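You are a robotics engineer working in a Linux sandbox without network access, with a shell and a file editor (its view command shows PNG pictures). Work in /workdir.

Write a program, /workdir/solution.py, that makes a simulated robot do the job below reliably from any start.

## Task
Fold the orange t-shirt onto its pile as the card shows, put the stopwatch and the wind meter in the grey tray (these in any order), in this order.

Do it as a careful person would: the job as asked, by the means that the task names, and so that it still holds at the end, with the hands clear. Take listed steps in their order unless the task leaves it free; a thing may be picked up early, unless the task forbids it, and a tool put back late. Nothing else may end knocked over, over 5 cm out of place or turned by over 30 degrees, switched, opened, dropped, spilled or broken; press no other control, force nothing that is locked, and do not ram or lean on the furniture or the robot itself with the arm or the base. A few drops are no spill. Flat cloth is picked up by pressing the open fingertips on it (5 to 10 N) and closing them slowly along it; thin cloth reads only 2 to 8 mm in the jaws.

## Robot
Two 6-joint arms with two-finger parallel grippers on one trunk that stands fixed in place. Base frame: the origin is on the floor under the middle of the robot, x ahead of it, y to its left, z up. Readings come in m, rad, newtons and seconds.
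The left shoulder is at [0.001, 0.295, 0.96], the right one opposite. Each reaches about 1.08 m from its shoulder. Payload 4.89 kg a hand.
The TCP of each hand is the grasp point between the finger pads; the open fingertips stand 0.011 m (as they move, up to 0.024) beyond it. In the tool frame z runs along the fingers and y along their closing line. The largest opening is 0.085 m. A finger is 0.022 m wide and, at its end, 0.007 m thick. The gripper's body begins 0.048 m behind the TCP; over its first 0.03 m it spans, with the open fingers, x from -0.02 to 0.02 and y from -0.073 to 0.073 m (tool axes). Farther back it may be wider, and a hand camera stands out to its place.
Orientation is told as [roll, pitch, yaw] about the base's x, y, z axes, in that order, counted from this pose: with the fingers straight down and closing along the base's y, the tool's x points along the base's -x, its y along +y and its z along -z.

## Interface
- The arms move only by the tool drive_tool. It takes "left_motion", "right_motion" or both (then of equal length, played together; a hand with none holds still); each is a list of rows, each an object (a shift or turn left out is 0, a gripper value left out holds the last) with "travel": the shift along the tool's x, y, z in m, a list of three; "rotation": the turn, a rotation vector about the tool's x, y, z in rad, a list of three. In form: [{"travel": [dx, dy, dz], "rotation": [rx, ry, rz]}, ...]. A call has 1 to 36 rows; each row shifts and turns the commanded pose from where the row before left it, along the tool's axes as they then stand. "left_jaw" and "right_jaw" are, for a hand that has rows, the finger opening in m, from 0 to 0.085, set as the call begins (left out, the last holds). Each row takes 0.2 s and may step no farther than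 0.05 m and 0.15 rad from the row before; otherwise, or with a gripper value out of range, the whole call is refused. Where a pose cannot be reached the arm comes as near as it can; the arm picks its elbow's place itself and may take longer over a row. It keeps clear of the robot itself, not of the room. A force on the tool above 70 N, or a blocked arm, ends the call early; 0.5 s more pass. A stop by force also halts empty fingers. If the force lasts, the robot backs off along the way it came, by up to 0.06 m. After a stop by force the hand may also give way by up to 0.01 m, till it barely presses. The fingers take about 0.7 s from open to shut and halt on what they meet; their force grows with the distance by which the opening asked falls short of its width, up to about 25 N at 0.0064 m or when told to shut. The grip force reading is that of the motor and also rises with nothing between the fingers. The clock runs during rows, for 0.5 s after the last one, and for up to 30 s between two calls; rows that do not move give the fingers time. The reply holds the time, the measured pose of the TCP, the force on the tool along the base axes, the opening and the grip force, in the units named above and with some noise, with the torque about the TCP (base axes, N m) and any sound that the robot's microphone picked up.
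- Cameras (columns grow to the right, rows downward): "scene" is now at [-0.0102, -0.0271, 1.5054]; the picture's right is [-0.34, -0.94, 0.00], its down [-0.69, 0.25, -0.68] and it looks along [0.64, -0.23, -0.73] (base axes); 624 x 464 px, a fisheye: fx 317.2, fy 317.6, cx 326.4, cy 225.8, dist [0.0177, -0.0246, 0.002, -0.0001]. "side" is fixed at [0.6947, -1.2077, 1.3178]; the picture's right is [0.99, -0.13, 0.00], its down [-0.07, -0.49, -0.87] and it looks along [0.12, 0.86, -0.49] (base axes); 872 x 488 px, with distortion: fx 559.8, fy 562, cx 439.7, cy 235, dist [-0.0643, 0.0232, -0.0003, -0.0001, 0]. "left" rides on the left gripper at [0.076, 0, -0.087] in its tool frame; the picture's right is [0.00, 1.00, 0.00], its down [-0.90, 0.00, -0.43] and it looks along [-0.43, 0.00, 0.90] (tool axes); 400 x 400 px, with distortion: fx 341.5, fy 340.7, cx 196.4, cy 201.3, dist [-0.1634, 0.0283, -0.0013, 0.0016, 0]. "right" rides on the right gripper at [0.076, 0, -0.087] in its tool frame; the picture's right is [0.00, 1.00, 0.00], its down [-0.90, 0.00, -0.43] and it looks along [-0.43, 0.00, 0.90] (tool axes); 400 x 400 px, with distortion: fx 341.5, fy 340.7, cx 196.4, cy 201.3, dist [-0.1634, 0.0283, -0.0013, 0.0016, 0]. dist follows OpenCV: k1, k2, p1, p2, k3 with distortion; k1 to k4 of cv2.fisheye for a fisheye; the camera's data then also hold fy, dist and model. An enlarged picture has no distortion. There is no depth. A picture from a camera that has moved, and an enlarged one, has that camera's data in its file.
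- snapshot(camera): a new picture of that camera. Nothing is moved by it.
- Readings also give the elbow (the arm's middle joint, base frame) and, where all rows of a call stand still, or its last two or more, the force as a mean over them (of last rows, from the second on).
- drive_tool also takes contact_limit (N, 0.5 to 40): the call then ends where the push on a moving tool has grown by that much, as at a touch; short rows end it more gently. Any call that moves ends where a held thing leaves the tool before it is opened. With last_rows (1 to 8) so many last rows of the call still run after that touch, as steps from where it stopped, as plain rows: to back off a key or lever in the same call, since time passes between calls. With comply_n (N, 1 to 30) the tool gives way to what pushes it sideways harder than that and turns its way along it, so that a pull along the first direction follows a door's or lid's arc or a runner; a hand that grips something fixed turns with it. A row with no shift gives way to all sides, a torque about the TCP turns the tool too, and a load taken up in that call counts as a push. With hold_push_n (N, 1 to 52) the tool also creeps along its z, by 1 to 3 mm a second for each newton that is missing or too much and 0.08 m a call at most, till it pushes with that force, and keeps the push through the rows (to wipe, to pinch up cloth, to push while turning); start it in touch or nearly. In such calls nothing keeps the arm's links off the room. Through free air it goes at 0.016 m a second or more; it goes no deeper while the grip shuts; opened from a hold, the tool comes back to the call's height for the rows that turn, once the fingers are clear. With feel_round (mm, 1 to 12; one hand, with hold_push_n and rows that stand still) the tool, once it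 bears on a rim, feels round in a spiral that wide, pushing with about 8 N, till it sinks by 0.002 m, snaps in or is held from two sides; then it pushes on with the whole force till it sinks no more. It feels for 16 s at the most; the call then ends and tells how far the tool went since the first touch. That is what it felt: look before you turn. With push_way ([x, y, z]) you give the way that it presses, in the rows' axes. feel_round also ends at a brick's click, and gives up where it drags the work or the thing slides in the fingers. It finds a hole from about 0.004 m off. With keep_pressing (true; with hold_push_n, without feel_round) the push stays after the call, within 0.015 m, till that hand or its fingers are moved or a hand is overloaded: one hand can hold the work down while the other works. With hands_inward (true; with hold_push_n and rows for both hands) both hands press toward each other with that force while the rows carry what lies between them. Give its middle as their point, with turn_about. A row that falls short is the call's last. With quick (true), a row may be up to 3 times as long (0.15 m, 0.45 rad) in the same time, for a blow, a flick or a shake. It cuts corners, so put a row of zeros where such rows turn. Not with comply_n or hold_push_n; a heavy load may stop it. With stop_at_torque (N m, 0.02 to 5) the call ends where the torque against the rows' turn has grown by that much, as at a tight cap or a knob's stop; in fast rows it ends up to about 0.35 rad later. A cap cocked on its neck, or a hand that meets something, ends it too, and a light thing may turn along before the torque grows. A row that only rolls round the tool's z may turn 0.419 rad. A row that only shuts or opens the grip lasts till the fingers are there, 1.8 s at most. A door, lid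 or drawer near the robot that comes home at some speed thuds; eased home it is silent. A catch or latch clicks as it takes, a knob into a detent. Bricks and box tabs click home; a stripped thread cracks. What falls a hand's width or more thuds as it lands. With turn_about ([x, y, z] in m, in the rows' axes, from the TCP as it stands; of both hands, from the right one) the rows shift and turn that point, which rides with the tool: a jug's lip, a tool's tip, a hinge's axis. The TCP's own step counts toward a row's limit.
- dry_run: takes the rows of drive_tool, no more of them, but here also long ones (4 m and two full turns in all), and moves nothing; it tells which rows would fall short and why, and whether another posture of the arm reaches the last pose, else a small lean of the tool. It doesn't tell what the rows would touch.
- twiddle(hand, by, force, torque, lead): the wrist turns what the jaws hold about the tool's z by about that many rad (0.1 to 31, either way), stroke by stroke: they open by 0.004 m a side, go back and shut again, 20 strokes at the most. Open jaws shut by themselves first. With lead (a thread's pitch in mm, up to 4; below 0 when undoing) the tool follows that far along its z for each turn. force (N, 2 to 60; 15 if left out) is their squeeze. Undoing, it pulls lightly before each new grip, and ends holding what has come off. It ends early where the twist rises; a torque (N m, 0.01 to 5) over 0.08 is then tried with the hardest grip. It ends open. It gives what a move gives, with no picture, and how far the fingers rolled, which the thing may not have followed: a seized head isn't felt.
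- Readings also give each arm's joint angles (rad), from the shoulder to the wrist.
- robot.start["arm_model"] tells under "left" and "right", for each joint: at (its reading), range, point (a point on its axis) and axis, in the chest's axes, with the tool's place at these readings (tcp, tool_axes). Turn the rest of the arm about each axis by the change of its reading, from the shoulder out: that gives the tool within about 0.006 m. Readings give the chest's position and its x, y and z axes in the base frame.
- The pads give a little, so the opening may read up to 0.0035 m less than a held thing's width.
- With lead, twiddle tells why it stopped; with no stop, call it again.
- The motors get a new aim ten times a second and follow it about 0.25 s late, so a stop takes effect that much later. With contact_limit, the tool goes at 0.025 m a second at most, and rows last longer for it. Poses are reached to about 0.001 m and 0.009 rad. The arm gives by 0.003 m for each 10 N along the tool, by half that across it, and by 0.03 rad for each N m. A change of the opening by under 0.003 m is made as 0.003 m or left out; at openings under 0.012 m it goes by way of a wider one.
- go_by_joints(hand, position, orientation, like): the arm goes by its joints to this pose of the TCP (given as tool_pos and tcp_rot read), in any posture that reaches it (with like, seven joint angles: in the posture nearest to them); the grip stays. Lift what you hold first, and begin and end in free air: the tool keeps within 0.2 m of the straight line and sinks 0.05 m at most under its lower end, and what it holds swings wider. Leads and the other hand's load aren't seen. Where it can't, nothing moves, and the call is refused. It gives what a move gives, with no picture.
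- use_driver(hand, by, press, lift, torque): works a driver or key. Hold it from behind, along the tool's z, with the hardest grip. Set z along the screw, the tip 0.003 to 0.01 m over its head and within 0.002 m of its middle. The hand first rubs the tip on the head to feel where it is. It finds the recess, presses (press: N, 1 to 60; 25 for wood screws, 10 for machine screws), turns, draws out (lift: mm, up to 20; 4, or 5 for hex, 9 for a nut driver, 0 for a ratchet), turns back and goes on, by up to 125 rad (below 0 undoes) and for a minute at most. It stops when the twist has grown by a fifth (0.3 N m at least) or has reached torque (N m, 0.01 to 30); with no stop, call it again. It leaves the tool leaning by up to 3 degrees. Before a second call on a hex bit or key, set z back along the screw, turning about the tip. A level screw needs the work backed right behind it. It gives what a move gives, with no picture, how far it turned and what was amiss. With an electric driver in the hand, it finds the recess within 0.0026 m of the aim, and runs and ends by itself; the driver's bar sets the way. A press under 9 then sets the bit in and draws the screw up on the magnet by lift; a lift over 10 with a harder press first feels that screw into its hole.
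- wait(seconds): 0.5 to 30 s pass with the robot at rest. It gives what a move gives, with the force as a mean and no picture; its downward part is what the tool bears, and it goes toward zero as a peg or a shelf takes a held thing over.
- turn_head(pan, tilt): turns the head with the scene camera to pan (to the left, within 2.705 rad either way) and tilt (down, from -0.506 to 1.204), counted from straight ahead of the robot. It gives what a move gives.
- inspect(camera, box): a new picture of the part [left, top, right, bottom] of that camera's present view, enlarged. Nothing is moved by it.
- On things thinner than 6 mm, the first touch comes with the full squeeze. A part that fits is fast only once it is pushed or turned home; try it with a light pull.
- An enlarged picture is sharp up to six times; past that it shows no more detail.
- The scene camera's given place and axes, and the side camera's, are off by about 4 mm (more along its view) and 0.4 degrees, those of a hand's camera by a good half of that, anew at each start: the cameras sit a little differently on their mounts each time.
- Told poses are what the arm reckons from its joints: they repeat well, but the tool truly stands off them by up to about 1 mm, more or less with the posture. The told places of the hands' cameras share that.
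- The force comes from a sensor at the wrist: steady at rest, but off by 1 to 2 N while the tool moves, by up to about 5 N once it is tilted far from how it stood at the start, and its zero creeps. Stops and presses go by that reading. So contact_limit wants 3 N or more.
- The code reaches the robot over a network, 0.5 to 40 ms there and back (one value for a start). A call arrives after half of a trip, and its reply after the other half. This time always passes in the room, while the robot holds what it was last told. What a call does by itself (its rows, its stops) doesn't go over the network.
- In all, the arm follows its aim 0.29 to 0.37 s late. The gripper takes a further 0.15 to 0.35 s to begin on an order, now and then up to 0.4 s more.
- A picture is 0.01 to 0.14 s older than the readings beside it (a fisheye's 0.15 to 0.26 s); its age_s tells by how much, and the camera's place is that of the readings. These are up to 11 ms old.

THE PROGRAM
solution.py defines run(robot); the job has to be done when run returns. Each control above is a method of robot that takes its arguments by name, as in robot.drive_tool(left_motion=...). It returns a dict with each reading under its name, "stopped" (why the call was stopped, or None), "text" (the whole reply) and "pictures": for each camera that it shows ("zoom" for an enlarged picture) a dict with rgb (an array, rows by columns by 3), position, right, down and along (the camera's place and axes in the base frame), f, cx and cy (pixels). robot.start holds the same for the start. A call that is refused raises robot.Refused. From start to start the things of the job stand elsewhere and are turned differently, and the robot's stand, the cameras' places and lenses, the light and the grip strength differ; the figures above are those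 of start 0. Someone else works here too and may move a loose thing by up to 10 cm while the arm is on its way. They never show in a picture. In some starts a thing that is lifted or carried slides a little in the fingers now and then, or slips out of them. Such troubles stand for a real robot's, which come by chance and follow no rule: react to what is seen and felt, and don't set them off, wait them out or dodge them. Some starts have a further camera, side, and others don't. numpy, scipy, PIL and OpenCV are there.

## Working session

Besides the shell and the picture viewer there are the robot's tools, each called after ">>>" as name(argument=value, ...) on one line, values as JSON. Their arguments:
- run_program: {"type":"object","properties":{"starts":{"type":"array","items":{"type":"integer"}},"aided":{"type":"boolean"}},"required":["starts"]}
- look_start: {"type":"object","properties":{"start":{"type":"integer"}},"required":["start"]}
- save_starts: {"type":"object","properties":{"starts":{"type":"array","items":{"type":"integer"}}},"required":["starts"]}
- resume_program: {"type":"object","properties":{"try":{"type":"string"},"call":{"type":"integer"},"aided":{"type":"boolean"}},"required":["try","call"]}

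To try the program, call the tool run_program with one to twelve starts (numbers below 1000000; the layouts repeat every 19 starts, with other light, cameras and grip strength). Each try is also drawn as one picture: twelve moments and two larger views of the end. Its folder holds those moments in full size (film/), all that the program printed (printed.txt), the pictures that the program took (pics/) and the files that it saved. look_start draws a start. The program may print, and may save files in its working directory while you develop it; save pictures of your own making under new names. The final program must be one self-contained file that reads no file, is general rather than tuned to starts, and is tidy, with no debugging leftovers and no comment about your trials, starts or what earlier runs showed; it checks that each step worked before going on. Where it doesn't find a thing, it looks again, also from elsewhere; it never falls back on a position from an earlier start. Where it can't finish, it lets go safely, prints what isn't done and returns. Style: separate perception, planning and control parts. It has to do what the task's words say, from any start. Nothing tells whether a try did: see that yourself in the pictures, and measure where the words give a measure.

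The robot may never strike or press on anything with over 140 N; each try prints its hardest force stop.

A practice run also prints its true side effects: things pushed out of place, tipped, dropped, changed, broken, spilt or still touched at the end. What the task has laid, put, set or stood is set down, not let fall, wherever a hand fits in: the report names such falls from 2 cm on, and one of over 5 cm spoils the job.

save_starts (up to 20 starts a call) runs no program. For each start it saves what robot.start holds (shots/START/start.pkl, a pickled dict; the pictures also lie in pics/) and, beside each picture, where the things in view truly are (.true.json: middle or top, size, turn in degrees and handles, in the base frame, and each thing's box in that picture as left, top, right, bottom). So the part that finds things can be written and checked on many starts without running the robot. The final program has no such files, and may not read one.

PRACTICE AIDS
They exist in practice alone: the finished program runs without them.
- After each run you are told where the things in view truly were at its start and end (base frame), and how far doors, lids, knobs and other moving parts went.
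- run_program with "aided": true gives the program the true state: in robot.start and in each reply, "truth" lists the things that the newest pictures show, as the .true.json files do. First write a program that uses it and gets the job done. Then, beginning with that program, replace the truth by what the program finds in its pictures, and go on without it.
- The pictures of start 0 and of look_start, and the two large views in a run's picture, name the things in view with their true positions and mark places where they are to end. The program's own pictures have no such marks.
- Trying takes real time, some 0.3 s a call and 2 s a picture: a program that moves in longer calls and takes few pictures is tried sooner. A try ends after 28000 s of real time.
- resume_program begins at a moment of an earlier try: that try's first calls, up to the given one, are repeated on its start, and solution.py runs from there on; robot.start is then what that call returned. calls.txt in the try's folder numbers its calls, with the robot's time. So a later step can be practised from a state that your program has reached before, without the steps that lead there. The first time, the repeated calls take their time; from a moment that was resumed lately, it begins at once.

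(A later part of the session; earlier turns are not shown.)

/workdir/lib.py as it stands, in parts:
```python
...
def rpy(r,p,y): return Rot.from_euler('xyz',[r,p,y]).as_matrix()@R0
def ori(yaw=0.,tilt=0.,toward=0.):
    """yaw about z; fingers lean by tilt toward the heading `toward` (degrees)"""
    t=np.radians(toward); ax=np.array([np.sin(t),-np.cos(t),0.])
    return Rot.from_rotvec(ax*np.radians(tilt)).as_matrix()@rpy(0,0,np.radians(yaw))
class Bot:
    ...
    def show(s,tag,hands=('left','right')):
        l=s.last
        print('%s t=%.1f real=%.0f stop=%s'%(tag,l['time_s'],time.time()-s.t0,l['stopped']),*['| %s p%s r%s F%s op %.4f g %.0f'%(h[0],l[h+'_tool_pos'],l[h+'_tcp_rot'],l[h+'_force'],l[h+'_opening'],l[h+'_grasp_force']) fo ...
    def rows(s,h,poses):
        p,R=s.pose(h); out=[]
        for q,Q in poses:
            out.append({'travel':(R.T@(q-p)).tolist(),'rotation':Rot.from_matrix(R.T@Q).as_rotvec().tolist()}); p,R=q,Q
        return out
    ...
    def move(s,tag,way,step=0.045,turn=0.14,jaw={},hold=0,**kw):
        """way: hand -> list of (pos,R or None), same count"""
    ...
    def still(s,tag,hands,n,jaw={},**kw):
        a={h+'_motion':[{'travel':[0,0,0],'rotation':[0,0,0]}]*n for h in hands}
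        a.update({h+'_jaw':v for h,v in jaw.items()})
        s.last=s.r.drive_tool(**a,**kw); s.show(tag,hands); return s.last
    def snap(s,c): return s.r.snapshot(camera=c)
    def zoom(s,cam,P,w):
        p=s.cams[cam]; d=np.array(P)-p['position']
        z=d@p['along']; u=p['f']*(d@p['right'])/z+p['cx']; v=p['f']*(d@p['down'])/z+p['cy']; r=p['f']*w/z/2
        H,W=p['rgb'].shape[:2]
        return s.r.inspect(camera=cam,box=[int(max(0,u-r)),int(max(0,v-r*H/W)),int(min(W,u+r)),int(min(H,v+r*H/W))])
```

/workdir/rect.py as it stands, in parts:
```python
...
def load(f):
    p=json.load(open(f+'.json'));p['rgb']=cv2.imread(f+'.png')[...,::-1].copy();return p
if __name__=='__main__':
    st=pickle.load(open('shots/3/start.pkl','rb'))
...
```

```bash
cd /workdir; d=$(ls -d runs/* | tail -1); cat $d/printed.txt; cat $d/calls.txt; ls $d/pics
```

```text
go t=2.1 real=2 stop=None | r p[0.6599, -0.3295, 0.7898] r[-0.003, 0.003, 0.002] F[-0.3, -0.5, 0.2] op 0.0504 g 0
time_s: 2.1
left_tool_pos: [0.556, 0.0713, 1.0322]
left_tcp_rot: [0.0, -0.002, 0.0]
left_force: [-0.6, -0.3, -0.4]
left_ft_torque: [0.07, -0.06, 0.01]
left_opening: 0.0852
left_grasp_force: 0.0
left_joint angles: [0.391, 0.265, 0.0, 1.553, 1.819, 1.571, 0.391]
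left_elbow: [0.1601, 0.371, 1.37]
right_tool_pos: [0.6599, -0.3295, 0.7898]
right_tcp_rot: [-0.003, 0.003, 0.002]
right_force: [-0.3, -0.5, 0.2]
right_ft_torque: [0.09, -0.03, 0.02]
right_opening: 0.0504
right_grasp_force: 0.0
right_joint angles: [-0.072, 0.56, 0.0, 1.834, 2.393, 1.574, -0.073]
right_elbow: [0.286, -0.4289, 1.32]
right joints allow a turn about the tool's z of: [3.142, -2.967]
chest position: [-0.0001, 0.0002, 0.96]
chest axes: [[1.0, 0.0002, 0.0001], [-0.0002, 1.0, -0.0001], [-0.0001, 0.0001, 1.0]]
head pan, tilt: [-0.202, 0.752]
[]
touch t=4.2 real=11 stop=stopped in row 1 (right hand): the force on the tool changed by as much as was asked; the commanded pose now lies on the row's line, as far along as the tool got | r p[0.6602, -0.3298, 0.764] r[0.0, -0.002, 0.0] F[-0.1, 0.0, 2.5] op 0.0504 g 0
time_s: 4.2
left_tool_pos: [0.5559, 0.071, 1.0322]
left_tcp_rot: [0.0, 0.0, 0.0]
left_force: [-0.3, -0.5, 0.4]
left_ft_torque: [0.1, -0.02, 0.0]
left_opening: 0.0852
left_grasp_force: 0.0
left_joint angles: [0.391, 0.265, 0.0, 1.553, 1.819, 1.571, 0.391]
left_elbow: [0.1601, 0.371, 1.37]
right_tool_pos: [0.6602, -0.3298, 0.764]
right_tcp_rot: [0.0, -0.002, 0.0]
right_force: [-0.1, 0.0, 2.5]
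right_ft_torque: [0.02, 0.03, 0.01]
right_opening: 0.0504
right_grasp_force: 0.4
right_joint angles: [-0.073, 0.609, 0.0, 1.845, 2.456, 1.571, -0.075]
right_elbow: [0.3029, -0.431, 1.309]
right joints allow a turn about the tool's z of: [3.142, -2.967]
chest position: [-0.0001, 0.0001, 0.96]
chest axes: [[1.0, 0.0, 0.0], [0.0, 1.0, 0.0], [0.0, 0.0, 1.0]]
head pan, tilt: [-0.202, 0.752]
stopped in row 1 (right hand): the force on the tool changed by as much as was asked; the commanded pose now lies on the row's line, as far along as the tool got
pinch t=11.2 real=87 stop=None | r p[0.6606, -0.3301, 0.767] r[0.0, -0.005, 0.0] F[0.2, 0.2, 6.5] op 0.0064 g 19
time_s: 11.2
left_tool_pos: [0.5558, 0.071, 1.0323]
left_tcp_rot: [0.0, 0.0, 0.0]
left_force: [0.0, -0.3, 0.3]
left_mean force: [-0.32, -0.5, 0.33]
left_ft_torque: [0.07, 0.02, 0.0]
left_opening: 0.0852
left_grasp_force: 0.1
left_joint angles: [0.391, 0.265, 0.0, 1.553, 1.819, 1.571, 0.391]
left_elbow: [0.1601, 0.371, 1.37]
right_tool_pos: [0.6606, -0.3301, 0.767]
right_tcp_rot: [0.0, -0.005, 0.0]
right_force: [0.2, 0.2, 6.5]
right_mean force: [0.22, 0.21, 6.6]
right_ft_torque: [-0.07, -0.06, 0.02]
right_opening: 0.0064
right_grasp_force: 19.2
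right_joint angles: [-0.075, 0.602, 0.0, 1.847, 2.454, 1.571, -0.075]
right_elbow: [0.3009, -0.4308, 1.3099]
right joints allow a turn about the tool's z of: [3.142, -2.967]
chest position: [-0.0002, 0.0002, 0.96]
chest axes: [[1.0, 0.0, 0.0001], [0.0, 1.0, -0.0001], [-0.0001, 0.0001, 1.0]]
head pan, tilt: [-0.202, 0.752]
lift t=12.9 real=109 stop=None | r p[0.6601, -0.3301, 0.8559] r[0.002, -0.003, 0.002] F[0.6, 0.5, -0.8] op 0.0064 g 20
lift t=14.7 real=129 stop=None | r p[0.7005, -0.3302, 1.0002] r[0.0, -0.001, 0.002] F[0.1, 0.8, -0.7] op 0.0064 g 20
low t=17.1 real=161 stop=None | r p[0.6595, -0.3296, 0.7808] r[0.002, -0.001, 0.002] F[0.6, -0.1, 1.9] op 0.0064 g 19
open t=19.1 real=177 stop=None | r p[0.6596, -0.33, 0.7807] r[0.002, -0.003, 0.002] F[0.5, 0.1, 0.8] op 0.0504 g 0
up t=20.7 real=187 stop=None | r p[0.6001, -0.3295, 0.9503] r[0.002, -0.005, 0.002] F[0.5, 0.6, 0.7] op 0.0504 g 0
1 2.1 s drive_tool
2 4.2 s drive_tool
3 11.2 s drive_tool
4 11.2 s inspect
5 11.3 s snapshot
6 12.9 s drive_tool
7 13.0 s inspect
8 13.1 s snapshot
9 14.7 s drive_tool
10 14.8 s snapshot
11 14.8 s snapshot
12 17.1 s drive_tool
13 19.1 s drive_tool
14 20.7 s drive_tool
15 20.8 s snapshot
16 20.8 s snapshot
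000_left.json
000_left.png
000_right.json
000_right.png
000_scene.json
000_scene.png
000_side.json
000_side.png
005_zoom.json
005_zoom.png
006_right.json
006_right.png
008_zoom.json
008_zoom.png
009_scene.json
009_scene.png
011_side.json
011_side.png
012_scene.json
012_scene.png
017_side.json
017_side.png
018_scene.json
018_scene.png
```

```bash
cd /workdir; cat > sheet.py <<'EOF'
import sys,glob,cv2,numpy as np,os
def sheet(files,out,nc=3,w=640,h=None):
    ims=[]
    for f in files:
        im=cv2.imread(f); s=w/im.shape[1]
        hh=h or int(w*0.6)
        s=min(s,hh/im.shape[0]); im=cv2.resize(im,None,fx=s,fy=s,interpolation=cv2.INTER_AREA)
        c=np.zeros((hh,w,3),np.uint8); c[:im.shape[0],:im.shape[1]]=im[:hh,:w]
        cv2.putText(c,os.path.basename(f)[:-4],(5,18),0,0.6,(0,255,0),2); ims.append(c)
    while len(ims)%nc: ims.append(ims[0]*0)
    cv2.imwrite(out,np.vstack([np.hstack(ims[i:i+nc]) for i in range(0,len(ims),nc)]))
if __name__=='__main__':
    # sheet.py RUN [pattern] [nc] [w]
    d=sorted(glob.glob('runs/*'))[-1] if len(sys.argv)<2 or sys.argv[1]=='-' else glob.glob('runs/%s*'%sys.argv[1])[0]
    pats=(sys.argv[2] if len(sys.argv)>2 else '*').split(',')
    fs=sorted(set(f for p in pats for f in glob.glob(d+'/pics/'+p+'.png') if not os.path.basename(f).startswith('000')))
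    sheet(fs,'pics/sheet.png',int(sys.argv[3]) if len(sys.argv)>3 else 3,int(sys.argv[4]) if len(sys.argv)>4 else 600); print(d,len(fs))
EOF
python3 sheet.py
```

```text
runs/003_start3 8
```

View /workdir/pics/sheet.png

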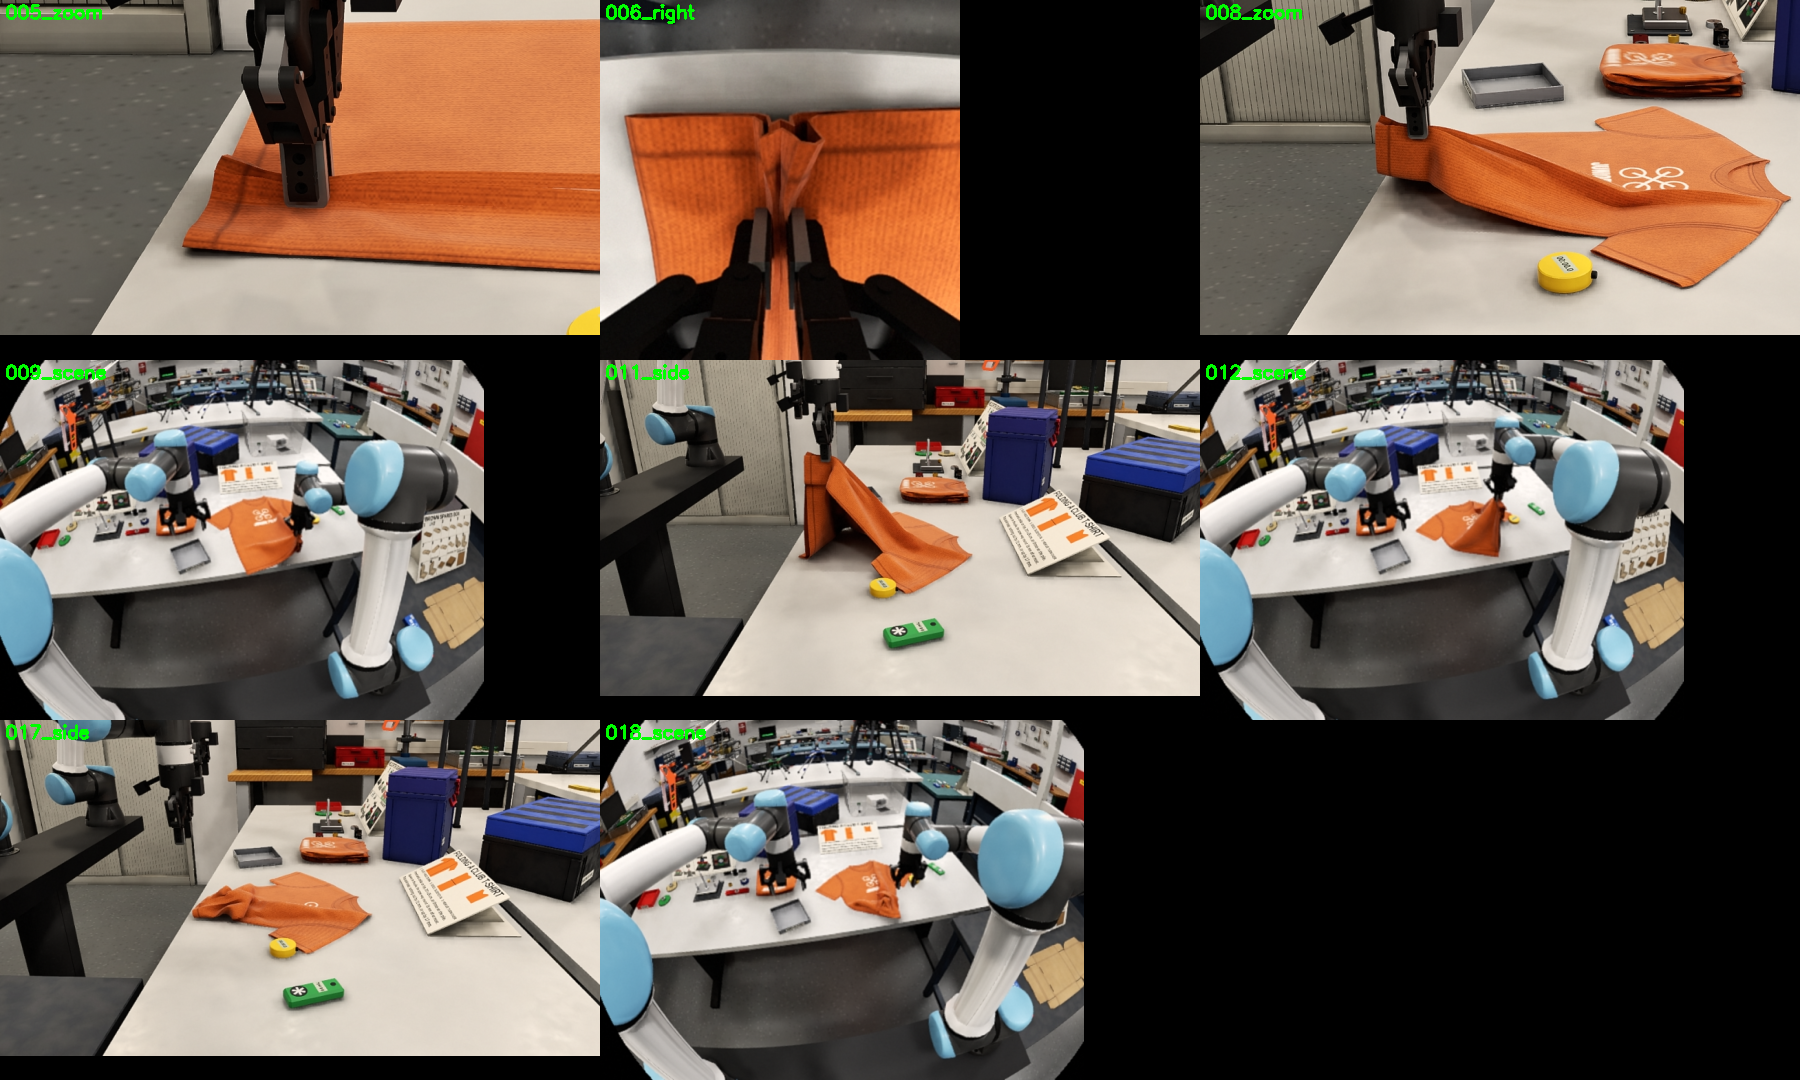

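```bash
cd /workdir; cat > kin.py <<'EOF'
class Arm:
    """Closed-form model of one six-joint arm (elbow up, wrist not flipped)."""
    def __init__(s,model,chest):
        P=np.array(model['point']);A=np.array(model['axis'])
        s.base=P[0]+chest; s.side=-np.sign(A[0][2])      # +1 left
        n=A[1]; flat=lambda d:np.linalg.norm(d-n*(d@n))
        s.a2=flat(P[3]-P[1]); s.a3=flat(P[4]-P[3]); s.off=(P[5]-P[0])@n; s.up_off=(P[1]-P[0])@n
        s.d5=abs((P[6]-P[5])@A[5]); s.d6=abs((np.array(model['tcp'])-P[5])@A[6])
        s.range=np.array(model['range'])
    def solve(s,p,R):
        """returns dict with margin of reach (m), joint angles and link points"""
        z=R[:,2]; w=p-s.d6*z; d=w-s.base; r=np.hypot(d[0],d[1])
        head=np.arctan2(d[1],d[0])-np.arcsin(np.clip(s.off/r,-1,1))
        f=np.array([np.cos(head),np.sin(head),0]); n=np.array([-f[1],f[0],0]); up=np.array([0,0,1.])
        a=np.cross(z,n); a/=np.linalg.norm(a)
        w2=w-s.d5*a; w1=w2-s.off*n
        e=w1-s.base; x,h=e@f,e[2]; L=np.hypot(x,h); margin=s.a2+s.a3-L
        c=np.clip((L*L-s.a2**2-s.a3**2)/(2*s.a2*s.a3),-1,1); q4=np.arccos(c)
        q2=np.arctan2(x,h)-np.arctan2(s.a3*np.sin(q4),s.a2+s.a3*np.cos(q4))
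        tau=np.arctan2(a[2],a@f)
        q6=np.pi/2+s.side*np.arcsin(z@n)*-1
        q7=s.side*np.arctan2(R[:,1]@a*-1,R[:,0]@a*-1)
        el=s.base+s.a2*(np.sin(q2)*f+np.cos(q2)*up)
        q=np.array([-s.side*head,q2,0,q4,q2+q4+tau,q6,q7])
        caps=[(s.base+s.up_off*n,el+s.up_off*n,.06),(el+s.up_off*n*1.1,el,.062),(el,w1,.045),(w1-np.sign(s.off)*.02*n,w2,.045),
              (w2-.02*a,w,.045),(w-.02*z,p-.1*z,.045),(p-.085*z-.035*R[:,1],p-.085*z+.035*R[:,1],.03),(p-.07*z,p,.018),
              (p-.11*z,p-.095*z+.078*R[:,0],.022)]
        return dict(margin=margin,q=q,caps=caps,elbow=el)
def segdist(a,b,c,d):
    t=np.linspace(0,1,9)[:,None]; P=a+(b-a)*t; e=d-c
    k=np.clip((P-c)@e/(e@e),0,1)[:,None]
    return np.linalg.norm(P-c-k*e,axis=1).min()
def gap(A,B):
    return min(segdist(a,b,c,d)-r-q for a,b,r in A['caps'] for c,d,q in B['caps'])
def lowest(A):
    return min(min(a[2],b[2])-r for a,b,r in A['caps'][:7]+A['caps'][8:])
EOF
cat > t.py <<'EOF'
exec(open('lib.py').read());exec(open('kin.py').read())
import pickle
np.set_printoptions(precision=3,suppress=True)
for s in (0,13):
  st=pickle.load(open(f'shots/{s}/start.pkl','rb'))
  for h in('left','right'):
    A=Arm(st['arm_model'][h],np.array(st['chest position']))
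    r=A.solve(np.array(st[h+'_tool_pos']),rpy(*st[h+'_tcp_rot']))
    print(A.a2,A.a3,A.off,A.d5,A.d6,r['q'],st[h+'_joint angles'],r['elbow'],st[h+'_elbow'])
# check against the product of exponentials
def fk(m,q):
    p=np.array(m['tcp']);R=np.array(m['tool_axes']).T
    for i in range(6,-1,-1):
        Q=Rot.from_rotvec(np.array(m['axis'][i])*(q[i]-m['at'][i])).as_matrix();c=np.array(m['point'][i]);p=c+Q@(p-c);R=Q@R
    return p,R
for h in('left','right'):
    A=Arm(st['arm_model'][h],np.array(st['chest position']))
    R=ori(60,40,100);p=np.array([.7,.1,.8]);r=A.solve(p,R);P,Q=fk(st['arm_model'][h],r['q']);print(P+st['chest position']-p,np.abs(Q-R).max(),r['q'])
import json
for s in range(19):
    th=[t for f in ('scene','side','left') for t in json.load(open(f'shots/{s}/pics/000_{f}.true.json'))['things'] if 'folded' in t['name']]
    print(s,{(tuple(t['centre']),t['yaw']) for t in th})
EOF
python3 t.py
```

```text
0.4250123009812318 0.3919837423282916 -0.13402349000000005 0.10002401000000002 0.24200426 [0.439 0.539 0.    1.267 1.806 1.571 0.441] [0.44, 0.539, 0.0, 1.265, 1.806, 1.571, 0.442] [0.258 0.327 1.325] [0.2551, 0.321, 1.325]
0.424971574475418 0.3920118492992267 0.13403703999999997 0.10002224 0.24209509999999998 [-0.512 -0.314  0.     2.033  1.719  1.571 -0.514] [-0.511, -0.314, 0.0, 2.033, 1.719, 1.571, -0.513] [-0.054 -0.356  1.364] [-0.0509, -0.35, 1.3641]
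0.425032359376528 0.39208024508921063 -0.13403388 0.10002240000000005 0.24201443000000003 [-0.827 -0.555  0.     2.281  1.724  1.569 -0.828] [-0.827, -0.555, 0.0, 2.281, 1.724, 1.573, -0.827] [-0.092  0.255  1.321] [-0.0869, 0.2501, 1.3209]
0.4250374746078441 0.39197807133443263 0.13399646999999998 0.10004724000000002 0.24211238 [0.522 0.408 0.    1.342 1.749 1.571 0.522] [0.522, 0.407, 0.0, 1.342, 1.749, 1.571, 0.522] [ 0.206 -0.336  1.35 ] [0.2019, -0.3299, 1.35]
[-0.11  -0.227 -0.   ] 0.9364968111208913 [0.452 1.004 0.    0.984 1.531 1.023 1.63 ]
[ 0.098 -0.292 -0.   ] 1.204071909874667 [ 0.326  0.931  0.     1.302  2.359  2.259 -0.676]
0 {((0.97, 0.178, 0.771), -89.0)}
1 set()
2 {((0.97, 0.178, 0.771), -89.0), ((0.978, 0.182, 0.75), -91.0)}
3 set()
4 set()
5 set()
6 {((0.978, 0.082, 0.75), -91.0), ((0.97, 0.078, 0.771), -89.0)}
7 set()
8 {((0.49, 0.882, 0.771), -44.0)}
9 {((0.97, 0.177, 0.771), -89.0), ((0.978, 0.182, 0.75), -91.0)}
10 {((0.97, 0.128, 0.771), -89.0), ((0.978, 0.132, 0.75), -91.0)}
11 {((0.493, 0.891, 0.75), -46.0), ((0.49, 0.882, 0.771), -44.0)}
12 {((0.97, 0.178, 0.771), -89.0), ((0.978, 0.182, 0.75), -91.0)}
13 set()
14 set()
15 set()
16 set()
17 set()
18 set()
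```

```bash
cd /workdir; sed -i 's|q6=np.pi/2+s.side\*np.arcsin(z@n)\*-1|q6=np.pi/2+s.side*np.arcsin(z@n)|' kin.py; python3 t.py | sed -n 5,6p
cat > lib2.py <<'EOF'
import builtins
_log=open('log.txt','w')
def print(*a,**k):
    k.pop('flush',None); builtins.print(*a,file=_log,flush=True,**k)
TZ=0.74
class Tab:
    """table frame from the truth: u away from the hem's side, v to the left, origin so that the hem is at u=0.609"""
    def __init__(s,robot):
        t=[x for x in robot.start['truth'] if x['name']=='orange t-shirt'][0]
        c=np.array(t['own_corners'])[:,:2]; hem=(c[0]+c[1])/2; u=np.array(t['neck'][:2])-hem; u/=np.linalg.norm(u)
        s.u=np.array([*u,0]); s.v=np.array([-u[1],u[0],0]); s.o=np.array([*hem,TZ])-0.609*s.u; s.a=np.degrees(np.arctan2(u[1],u[0]))
    def P(s,u,v,h): return s.o+u*s.u+v*s.v+[0,0,h]
    def R(s,yaw=0,tilt=0,toward=0): return ori(yaw+s.a,tilt,toward+s.a)
def which(robot):
    key=np.array(robot.start['left_tool_pos']+robot.start['right_tool_pos'])
    return int(np.argmin(np.abs(np.array(KEYS)-key).sum(1)))
def tiltR(R,tilt,toward):
    t=np.radians(toward); return Rot.from_rotvec(np.array([np.sin(t),-np.cos(t),0.])*np.radians(tilt)).as_matrix()@R
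def pinch(b,goals,opening=0.04,push=7):
    hs=list(goals)
    b.move('above',{h:[(p+[0,0,0.10],R),(p+[0,0,0.031],R)] for h,(p,R) in goals.items()},jaw={h:opening for h in hs})
    b.still('press',hs,2,hold_push_n=push)
    b.still('pinch',hs,2,jaw={h:0.0 for h in hs},hold_push_n=push)
def truth(b,T,tag=''):
    for t in b.last.get('truth',[]):
        if t['name']=='orange t-shirt':
            f=lambda p:[round(float((np.array(p)-T.o)@T.u),3),round(float((np.array(p)-T.o)@T.v),3),round(p[2]-TZ,3)]
            print(tag,'corners',[f(p) for p in t['own_corners']],'neck',f(t['neck']),'top',t['top_z'],'open',t.get('lies_open'))
EOF
python3 - <<'EOF' >> lib2.py
import pickle
print('KEYS=',[ (lambda s:s['left_tool_pos']+s['right_tool_pos'])(pickle.load(open(f'/workdir/shots/{i}/start.pkl','rb'))) for i in range(19)])
EOF
cat > exp/e2.py <<'EOF'
def run(robot):
    b=Bot(robot); b.cams=robot.start['pictures']; T=Tab(robot); k=which(robot)
    op={8:0.04,11:0.03,13:0.03}[k]; ex={8:1.0,11:1.4,13:2.0}[k]
    U={'right':0.632,'left':1.062}
    R={'right':T.R(0,10,0),'left':T.R(0,15,0)}
    look=lambda:b.zoom('side',T.P(0.85,0,0.12),0.95)
    b.move('go',{h:[(T.P(U[h],-0.1,0.25),R[h])] for h in U})
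    pinch(b,{h:(T.P(U[h],-0.1,0),R[h]) for h in U},op)
    look()
    def way(pts): return {h:[(T.P(U[h],v,z),tiltR(R[h],t,T.a-90)) for v,z,t in pts] for h in U}
    b.move('lift',way([(-0.1,0.10,0),(-0.1,0.2,0)]),step=0.035); look()
    b.move('lift',way([(-0.15,0.33,0),(-0.26,0.42,0)]),step=0.035); look()
    v0,v1,H=-0.26,0.13,0.40
    pts=[]
    for a in np.linspace(0,np.pi/2,13)[1:]:
        s,c=np.sin(a)**(2/ex),max(np.cos(a),0)**(2/ex)
        pts.append((v0+(v1-v0)*s,0.035+(H-0.035)*c,45*s))
    b.move('lay',way(pts[:6]),step=0.035); look()
    b.move('lay',way(pts[6:]),step=0.035); look()
    b.still('open',list(U),2,jaw={h:0.03 for h in U})
    b.move('off',way([(v1+0.04,0.07,45),(v1+0.05,0.25,20)]))
    look(); b.last=dict(b.last,truth=b.snap('scene')['truth']); truth(b,T)
EOF
cat lib.py kin.py lib2.py exp/e2.py > solution.py
```

```text
[-0. -0. -0.] 5.2706311108097204e-05 [0.452 1.004 0.    0.984 1.531 2.118 1.63 ]
[-0. -0. -0.] 0.00018810899613241894 [ 0.326  0.931  0.     1.302  2.359  0.882 -0.676]
```

>>> run_program(starts=[8,11,13], aided=true)

```text
start 8: the program ran to its end; ended at 24 s after 17 calls; force stops 0; side effects: none; picture: runs/004_start8/film.png
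truly, at the start (base frame, m): orange t-shirt middle [0.706, 0.523, 0.742], its own corners (two of the hem, then the upper outer ends) [[0.394, 0.468, 0.742], [0.652, 0.21, 0.743], [0.99, 0.418, 0.743], [0.602, 0.806, 0.743]], the middle of its top edge [0.865, 0.681, 0.742], 100% lying open; stopwatch middle [0.801, 0.263, 0.749], turned -46.0 degrees; grey tray top [0.351, 0.669, 0.744], turned -49.0 degrees; wind meter middle [0.847, 0.154, 0.749], turned 101.0 degrees; spare servo pack middle [0.445, -0.361, 0.74], turned 39.0 degrees; open day tray middle [0.351, 0.669, 0.752], turned -49.0 degrees; spare receiver pack middle [0.537, -0.269, 0.74], turned 50.0 degrees; folded orange t-shirt middle [0.49, 0.882, 0.771], turned -44.0 degrees
truly, at the end (base frame, m): orange t-shirt middle [0.719, 0.487, 0.748], its own corners (two of the hem, then the upper outer ends) [[0.622, 0.216, 0.742], [0.539, 0.328, 0.746], [0.832, 0.556, 0.749], [0.829, 0.521, 0.741]], the middle of its top edge [0.85, 0.668, 0.742], 61% lying open; stopwatch middle [0.801, 0.263, 0.749], turned -46.0 degrees; grey tray top [0.351, 0.669, 0.744], turned -49.0 degrees; wind meter middle [0.847, 0.154, 0.749], turned 101.0 degrees; folding card middle [0.972, 0.778, 0.788], turned -45.0 degrees; open day tray middle [0.351, 0.669, 0.752], turned -49.0 degrees; folded orange t-shirt middle [0.49, 0.882, 0.771], turned -44.0 degrees; folded orange t-shirt middle [0.493, 0.891, 0.75], turned -46.0 degrees; blue tool box middle [0.692, 1.119, 0.855], turned 110.0 degrees

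start 11: the program ran to its end; ended at 24 s after 17 calls; force stops 0; side effects: none; picture: runs/004_start11/film.png
truly, at the start (base frame, m): orange t-shirt middle [0.706, 0.523, 0.742], its own corners (two of the hem, then the upper outer ends) [[0.394, 0.468, 0.742], [0.652, 0.21, 0.743], [0.99, 0.418, 0.743], [0.602, 0.806, 0.743]], the middle of its top edge [0.865, 0.681, 0.742], 100% lying open; stopwatch middle [0.982, 0.229, 0.749], turned 21.0 degrees; grey tray top [0.347, 0.62, 0.744], turned -45.0 degrees; wind meter middle [0.889, 0.19, 0.749], turned -137.0 degrees; open day tray middle [0.347, 0.62, 0.752], turned -45.0 degrees; spare servo pack middle [0.445, -0.361, 0.74], turned 39.0 degrees; spare receiver pack middle [0.537, -0.269, 0.74], turned 50.0 degrees; folded orange t-shirt middle [0.49, 0.882, 0.771], turned -44.0 degrees; folded orange t-shirt middle [0.493, 0.891, 0.75], turned -46.0 degrees
truly, at the end (base frame, m): orange t-shirt middle [0.763, 0.5, 0.753], its own corners (two of the hem, then the upper outer ends) [[0.619, 0.278, 0.742], [0.605, 0.319, 0.777], [0.892, 0.582, 0.75], [0.851, 0.545, 0.741]], the middle of its top edge [0.896, 0.663, 0.758], 38% lying open; stopwatch middle [0.982, 0.229, 0.749], turned 21.0 degrees; grey tray top [0.347, 0.62, 0.744], turned -45.0 degrees; wind meter middle [0.889, 0.19, 0.749], turned -137.0 degrees; folding card middle [0.94, 0.812, 0.788], turned -44.0 degrees; open day tray middle [0.347, 0.62, 0.752], turned -45.0 degrees

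start 13: the program ran to its end; ended at 22 s after 17 calls; force stops 0; side effects: none; picture: runs/004_start13/film.png
truly, at the start (base frame, m): orange t-shirt middle [0.742, 0.487, 0.742], its own corners (two of the hem, then the upper outer ends) [[0.429, 0.433, 0.742], [0.687, 0.175, 0.743], [1.026, 0.383, 0.743], [0.637, 0.771, 0.743]], the middle of its top edge [0.9, 0.646, 0.742], 100% lying open; stopwatch middle [0.875, 0.29, 0.749], turned -65.0 degrees; grey tray top [0.398, 0.585, 0.744], turned -43.0 degrees; wind meter middle [0.992, 0.259, 0.749], turned 40.0 degrees; open day tray middle [0.398, 0.585, 0.752], turned -43.0 degrees; spare receiver pack middle [0.573, -0.304, 0.74], turned 50.0 degrees
truly, at the end (base frame, m): orange t-shirt middle [0.767, 0.483, 0.756], its own corners (two of the hem, then the upper outer ends) [[0.616, 0.279, 0.742], [0.613, 0.302, 0.771], [0.884, 0.561, 0.75], [0.836, 0.539, 0.741]], the middle of its top edge [0.895, 0.647, 0.741], 32% lying open; stopwatch middle [0.875, 0.29, 0.749], turned -65.0 degrees; grey tray top [0.398, 0.585, 0.744], turned -43.0 degrees; wind meter middle [0.992, 0.259, 0.749], turned 40.0 degrees; folding card middle [0.982, 0.774, 0.788], turned -42.0 degrees; open day tray middle [0.398, 0.585, 0.752], turned -43.0 degrees; folded orange t-shirt middle [0.525, 0.846, 0.771], turned -44.0 degrees
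```

```bash
cd /workdir; for d in $(ls -d runs/* | tail -3); do echo $d; ls $d; cut -c1-230 $d/log.txt; done
```

```text
runs/004_start11
calls.txt
film
film.png
log.txt
pics
printed.txt
solution.py
go t=4.2 real=5 stop=None | r p[0.6103, 0.2839, 0.9912] r[0.002, -0.173, 0.782] F[-1.0, 0.2, 0.4] op 0.0851 g 0 | l p[0.914, 0.588, 0.9901] r[0.004, -0.262, 0.785] F[0.5, -0.2, -0.4] op 0.0851 g 0
above t=6.1 real=11 stop=None | r p[0.611, 0.2853, 0.7713] r[0.002, -0.18, 0.782] F[-0.4, 0.8, 0.4] op 0.0297 g 0 | l p[0.9145, 0.5886, 0.7708] r[-0.004, -0.258, 0.787] F[1.5, 0.3, 0.6] op 0.0297 g 0
press t=7.2 real=25 stop=None | r p[0.6108, 0.2857, 0.7684] r[0.002, -0.181, 0.782] F[-0.6, 1.1, 3.8] op 0.0297 g 0 | l p[0.9159, 0.5896, 0.7678] r[-0.004, -0.26, 0.787] F[-0.8, -0.5, 3.9] op 0.0297 g 1
pinch t=13.1 real=165 stop=None | r p[0.6118, 0.2863, 0.769] r[0.0, -0.18, 0.786] F[-1.1, -0.5, 7.0] op 0.0038 g 12 | l p[0.9165, 0.5899, 0.7683] r[-0.006, -0.267, 0.787] F[-1.1, -0.8, 7.7] op 0.0038 g 14
lift t=15.1 real=209 stop=None | r p[0.6098, 0.2847, 0.9359] r[0.002, -0.173, 0.785] F[-0.5, 0.2, 0.1] op 0.0038 g 12 | l p[0.914, 0.5888, 0.9346] r[0.002, -0.258, 0.785] F[0.6, 0.1, -0.9] op 0.0035 g 13
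lift t=17.2 real=259 stop=None | r p[0.6603, 0.2333, 1.0881] r[0.002, -0.173, 0.785] F[-1.1, 1.1, -0.5] op 0.0038 g 11 | l p[0.9562, 0.5446, 1.0795] r[0.0, -0.265, 0.785] F[-0.5, -0.1, -0.7] op 0.0035 g 12
lay t=18.5 real=296 stop=None | r p[0.6703, 0.2228, 1.098] r[-0.014, -0.18, 0.787] F[-0.5, 0.9, -0.1] op 0.0038 g 11 | l p[0.9568, 0.5438, 1.0804] r[-0.002, -0.267, 0.786] F[-0.4, 0.0, -0.9] op 0.0035 g 12
lay t=20.7 real=348 stop=None | r p[0.5741, 0.3186, 1.0038] r[-0.377, -0.164, 0.848] F[0.3, 1.0, -0.4] op 0.0035 g 11 | l p[0.8614, 0.6405, 0.9857] r[-0.44, -0.239, 0.894] F[0.7, -0.3, -1.4] op 0.0035 g 12
open t=22.5 real=368 stop=None | r p[0.5742, 0.3184, 1.0038] r[-0.377, -0.164, 0.846] F[0.2, 1.2, 0.0] op 0.0297 g 0 | l p[0.8615, 0.6403, 0.9858] r[-0.44, -0.239, 0.894] F[1.2, 0.1, -1.2] op 0.0297 g 0
off t=23.5 real=370 stop=None | r p[0.5703, 0.3229, 0.9994] r[-0.391, -0.162, 0.85] F[-0.1, 0.9, 0.8] op 0.0297 g 0 | l p[0.8417, 0.6608, 0.9611] r[-0.489, -0.232, 0.904] F[1.1, 0.8, 0.1] op 0.0297 g 0
 corners [[0.634, -0.111, 0.002], [0.653, -0.072, 0.037], [1.042, -0.089, 0.01], [0.987, -0.086, 0.001]] neck [1.102, -0.035, 0.018] top 0.787 open 0.38
runs/004_start13
calls.txt
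film
film.png
log.txt
pics
printed.txt
solution.py
go t=3.6 real=5 stop=None | r p[0.6443, 0.2488, 0.9902] r[-0.002, -0.174, 0.784] F[1.0, -0.2, -0.4] op 0.0852 g 0 | l p[0.9488, 0.553, 0.9902] r[0.002, -0.264, 0.787] F[-0.4, 0.4, 0.0] op 0.0852 g 0
above t=6.1 real=16 stop=None | r p[0.6453, 0.2501, 0.7709] r[0.0, -0.173, 0.784] F[0.9, 0.5, -0.7] op 0.0296 g 0 | l p[0.949, 0.5534, 0.7704] r[0.004, -0.262, 0.778] F[0.0, 0.5, 0.3] op 0.0300 g 0
press t=7.2 real=34 stop=None | r p[0.6461, 0.2507, 0.7669] r[0.0, -0.173, 0.784] F[0.6, 0.0, 3.5] op 0.0300 g 1 | l p[0.95, 0.5545, 0.7682] r[0.002, -0.262, 0.778] F[-0.9, -0.4, 5.5] op 0.0304 g 1
pinch t=13.1 real=214 stop=None | r p[0.6468, 0.2516, 0.7675] r[-0.002, -0.182, 0.784] F[1.8, 1.0, 7.8] op 0.0040 g 12 | l p[0.9509, 0.5545, 0.7686] r[-0.001, -0.264, 0.785] F[-1.1, 0.0, 6.4] op 0.0040 g 10
lift t=15.0 real=263 stop=None | r p[0.6457, 0.2499, 0.9349] r[0.002, -0.168, 0.793] F[1.4, 0.9, -0.4] op 0.0040 g 11 | l p[0.9482, 0.5539, 0.9352] r[-0.002, -0.257, 0.786] F[-0.2, 0.5, -0.5] op 0.0040 g 9
lift t=16.7 real=288 stop=None | r p[0.6735, 0.2206, 1.043] r[0.002, -0.171, 0.784] F[1.1, 1.2, -1.3] op 0.0040 g 11 | l p[0.9746, 0.5271, 1.0366] r[-0.003, -0.26, 0.784] F[-0.3, 0.5, -0.2] op 0.0040 g 9
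lay t=17.8 real=306 stop=None | r p[0.6852, 0.2083, 1.0659] r[-0.026, -0.173, 0.789] F[1.0, 1.7, -1.5] op 0.0040 g 11 | l p[0.9755, 0.5257, 1.0396] r[-0.007, -0.269, 0.786] F[-0.4, 0.4, -0.4] op 0.0040 g 9
lay t=20.0 real=335 stop=None | r p[0.5866, 0.3086, 1.0198] r[-0.436, -0.159, 0.859] F[1.8, 1.5, 0.6] op 0.0036 g 11 | l p[0.8803, 0.6212, 1.009] r[-0.461, -0.232, 0.902] F[0.4, -0.2, 0.7] op 0.0040 g 8
open t=21.5 real=353 stop=None | r p[0.5866, 0.3086, 1.0202] r[-0.436, -0.159, 0.859] F[1.9, 0.6, 1.1] op 0.0296 g 0 | l p[0.8805, 0.6211, 1.0091] r[-0.461, -0.232, 0.902] F[0.2, 0.1, 1.0] op 0.0300 g 0
off t=22.4 real=357 stop=None | r p[0.5851, 0.3111, 1.0173] r[-0.436, -0.159, 0.859] F[1.0, 1.4, 1.6] op 0.0296 g 0 | l p[0.8632, 0.6394, 0.9804] r[-0.509, -0.228, 0.913] F[0.6, 0.3, 0.9] op 0.0300 g 0
 corners [[0.632, -0.059, 0.002], [0.646, -0.04, 0.031], [1.021, -0.049, 0.01], [0.972, -0.03, 0.001]] neck [1.09, 0.004, 0.001] top 0.791 open 0.32
runs/004_start8
calls.txt
film
film.png
log.txt
pics
printed.txt
solution.py
go t=4.1 real=6 stop=None | r p[0.609, 0.2847, 0.9895] r[0.0, -0.173, 0.782] F[-0.1, 0.4, -0.6] op 0.0851 g 0 | l p[0.9139, 0.5881, 0.9901] r[-0.002, -0.26, 0.786] F[-0.1, -0.5, 0.2] op 0.0851 g 0
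above t=6.0 real=11 stop=None | r p[0.6109, 0.2849, 0.7722] r[-0.002, -0.178, 0.791] F[-0.3, 0.2, 0.3] op 0.0399 g 0 | l p[0.9141, 0.5889, 0.771] r[0.007, -0.264, 0.784] F[0.0, -0.4, 0.3] op 0.0399 g 0
press t=7.0 real=25 stop=None | r p[0.6115, 0.285, 0.7664] r[-0.003, -0.178, 0.791] F[1.3, 0.1, 1.3] op 0.0399 g 0 | l p[0.9151, 0.5903, 0.7669] r[0.005, -0.264, 0.784] F[-0.2, -1.3, 3.2] op 0.0399 g 1
pinch t=12.9 real=165 stop=None | r p[0.6129, 0.2858, 0.7673] r[-0.003, -0.173, 0.791] F[0.4, -0.1, 8.3] op 0.0038 g 24 | l p[0.9157, 0.5908, 0.7684] r[0.007, -0.263, 0.786] F[-1.0, -1.4, 6.7] op 0.0038 g 7
lift t=14.8 real=211 stop=None | r p[0.6094, 0.2843, 0.9356] r[0.003, -0.173, 0.782] F[0.5, -0.1, -0.8] op 0.0038 g 23 | l p[0.9128, 0.5884, 0.9363] r[-0.005, -0.263, 0.787] F[-0.4, -0.9, -0.1] op 0.0035 g 6
lift t=17.1 real=252 stop=None | r p[0.6601, 0.2326, 1.0875] r[0.003, -0.176, 0.784] F[0.5, 0.5, -1.2] op 0.0038 g 24 | l p[0.9561, 0.5442, 1.0789] r[-0.003, -0.263, 0.778] F[-1.0, -0.4, -0.9] op 0.0035 g 6
lay t=18.1 real=267 stop=None | r p[0.6743, 0.2183, 1.0993] r[-0.009, -0.181, 0.787] F[0.7, 1.2, -1.6] op 0.0038 g 24 | l p[0.9573, 0.5424, 1.0803] r[-0.005, -0.265, 0.778] F[-1.8, -1.2, 0.0] op 0.0035 g 6
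lay t=21.0 real=311 stop=None | r p[0.5184, 0.3743, 0.8722] r[-0.579, -0.148, 0.883] F[1.3, 0.7, -0.2] op 0.0035 g 24 | l p[0.8203, 0.6826, 0.866] r[-0.604, -0.218, 0.936] F[-1.9, -0.9, -0.7] op 0.0035 g 6
open t=22.8 real=330 stop=None | r p[0.5188, 0.3741, 0.8719] r[-0.579, -0.148, 0.882] F[0.6, 0.7, -0.1] op 0.0297 g 0 | l p[0.8203, 0.6824, 0.8663] r[-0.602, -0.218, 0.934] F[-1.0, -1.0, -0.5] op 0.0297 g 0
off t=23.8 real=334 stop=None | r p[0.5114, 0.3785, 0.8676] r[-0.592, -0.152, 0.887] F[0.7, 0.0, -0.3] op 0.0297 g 0 | l p[0.7963, 0.7066, 0.8524] r[-0.654, -0.209, 0.944] F[-1.1, -1.1, -1.1] op 0.0297 g 0
 corners [[0.592, -0.157, 0.002], [0.613, -0.019, 0.006], [0.981, -0.065, 0.009], [0.954, -0.088, 0.001]] neck [1.073, 0.001, 0.002] top 0.779 open 0.61
```

```bash
cd /workdir; python3 - <<'EOF'
from sheet import sheet
import glob
sheet(sorted(glob.glob('runs/004_start8/pics/*zoom.png'))+sorted(glob.glob('runs/004_start13/pics/*zoom.png'))[:3],'pics/sheet.png',3,560)
EOF
```

```text
(no output)
```

View /workdir/pics/sheet.png

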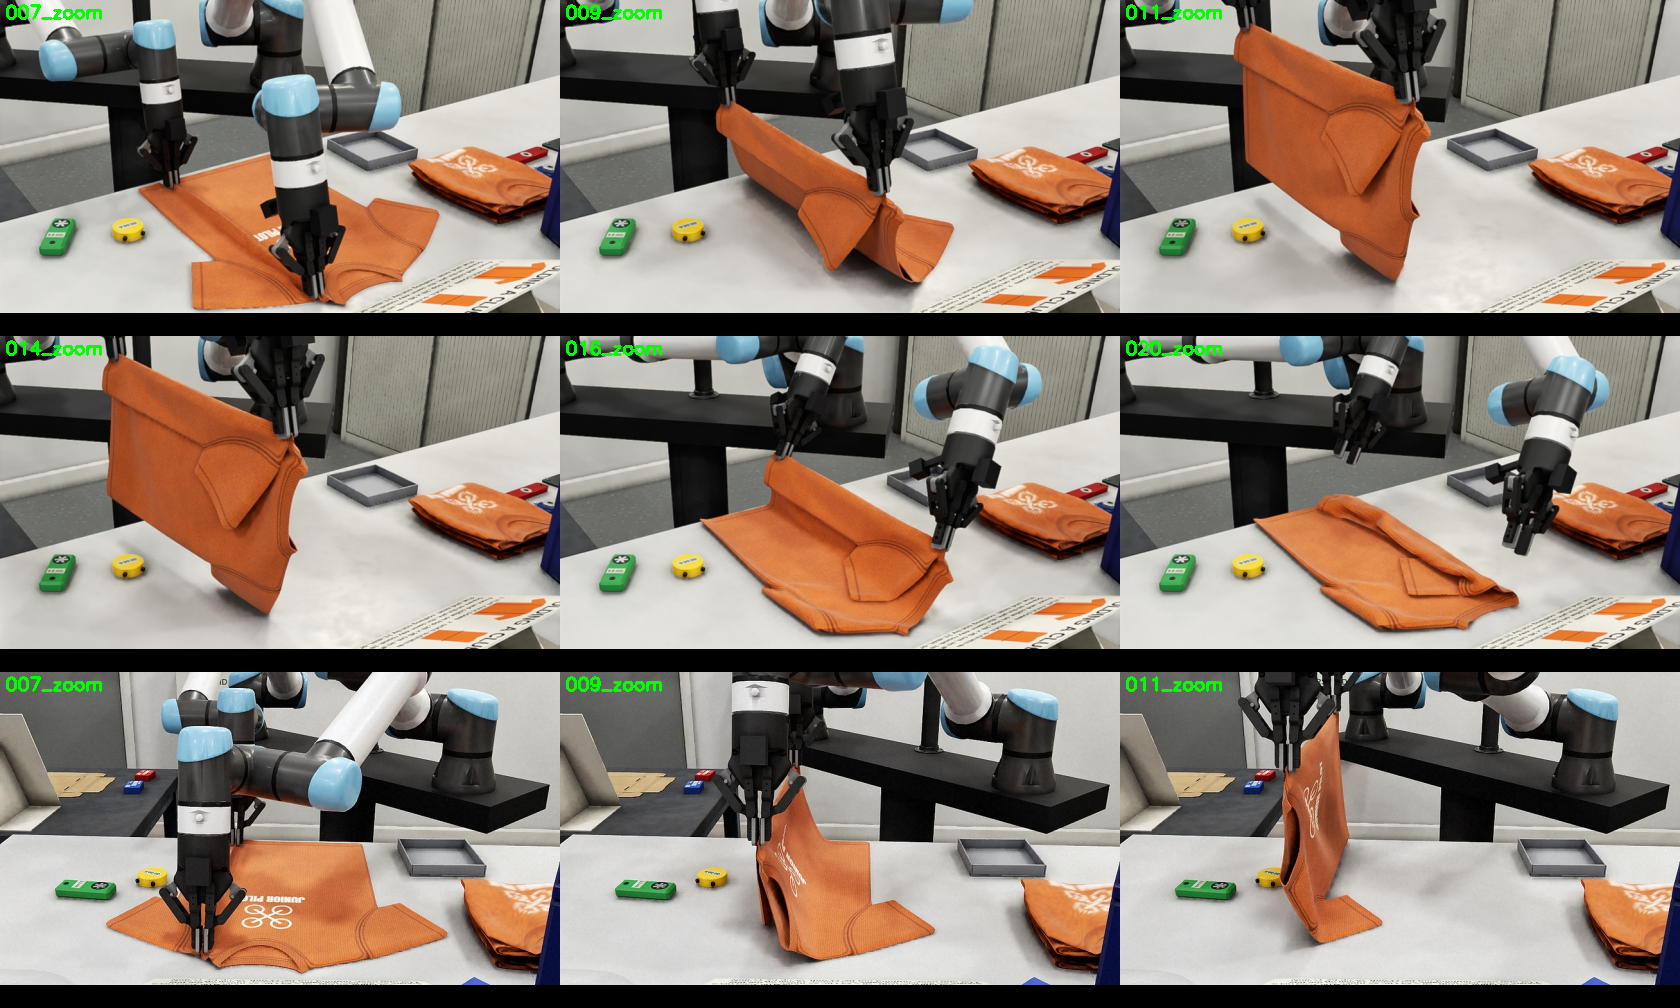

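```bash
cd /workdir; python3 - <<'EOF'
s=open('lib.py').read()
s=s.replace("for h in hands],flush=True)","for h in hands],l['text'].split('head pan, tilt')[1].partition('\\n')[2][:300].replace('\\n',' '),flush=True)")
s=s.replace("stop=%s'%(tag,l['time_s'],time.time()-s.t0,l['stopped'])","'%(tag,l['time_s'],time.time()-s.t0)")
open('lib.py','w').write(s)
EOF
cat > exp/e3.py <<'EOF'
def run(robot):
    import pickle
    b=Bot(robot); T=Tab(robot); k=which(robot)
    arms={h:Arm(robot.start['arm_model'][h],np.array(robot.start['chest position'])) for h in('left','right')}
    U={'right':0.632,'left':1.062}
    R={'right':T.R(0,10,0),'left':T.R(0,15,0)}
    def dry(P):
        r=robot.dry_run(**{h+'_motion':b.rows(h,P[h]) for h in P}); return r
    if k==13:
        pts=[(-0.1,0.25,0),(-0.1,0.3,0),(-0.1,0.34,0),(-0.1,0.25,0)]+[(v,0.2,35) for v in np.arange(-0.1,0.16,0.03)]
        P={h:[(T.P(U[h],v,z),tiltR(R[h],t,T.a-90)) for v,z,t in pts] for h in U}
        r=dry(P); print({k:v for k,v in r.items() if k!='truth'})
        for i in range(len(pts)):
            S={h:arms[h].solve(*P[h][i]) for h in U}; print(i+1,pts[i],[round(S[h]['margin'],3) for h in U],round(gap(*S.values()),3))
EOF
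cat lib.py kin.py lib2.py exp/e3.py > solution.py
```

```text
(no output)
```

>>> run_program(starts=[13], aided=true)

```text
start 13: the program ran to its end; ended at 0 s after 1 calls; force stops 0; side effects: none; picture: runs/005_start13/film.png
truly, at the start (base frame, m): orange t-shirt middle [0.742, 0.487, 0.742], its own corners (two of the hem, then the upper outer ends) [[0.429, 0.433, 0.742], [0.687, 0.175, 0.743], [1.026, 0.383, 0.743], [0.637, 0.771, 0.743]], the middle of its top edge [0.9, 0.646, 0.742], 100% lying open; stopwatch middle [0.875, 0.29, 0.749], turned -65.0 degrees; grey tray top [0.398, 0.585, 0.744], turned -43.0 degrees; wind meter middle [0.992, 0.259, 0.749], turned 40.0 degrees; open day tray middle [0.398, 0.585, 0.752], turned -43.0 degrees; spare receiver pack middle [0.573, -0.304, 0.74], turned 50.0 degrees
truly, at the end (base frame, m): orange t-shirt middle [0.742, 0.487, 0.742], its own corners (two of the hem, then the upper outer ends) [[0.429, 0.433, 0.742], [0.687, 0.175, 0.743], [1.026, 0.383, 0.743], [0.637, 0.771, 0.743]], the middle of its top edge [0.9, 0.646, 0.742], 100% lying open; stopwatch middle [0.875, 0.29, 0.749], turned -65.0 degrees; grey tray top [0.398, 0.585, 0.744], turned -43.0 degrees; wind meter middle [0.992, 0.259, 0.749], turned 40.0 degrees; open day tray middle [0.398, 0.585, 0.752], turned -43.0 degrees; spare receiver pack middle [0.573, -0.304, 0.74], turned 50.0 degrees
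```

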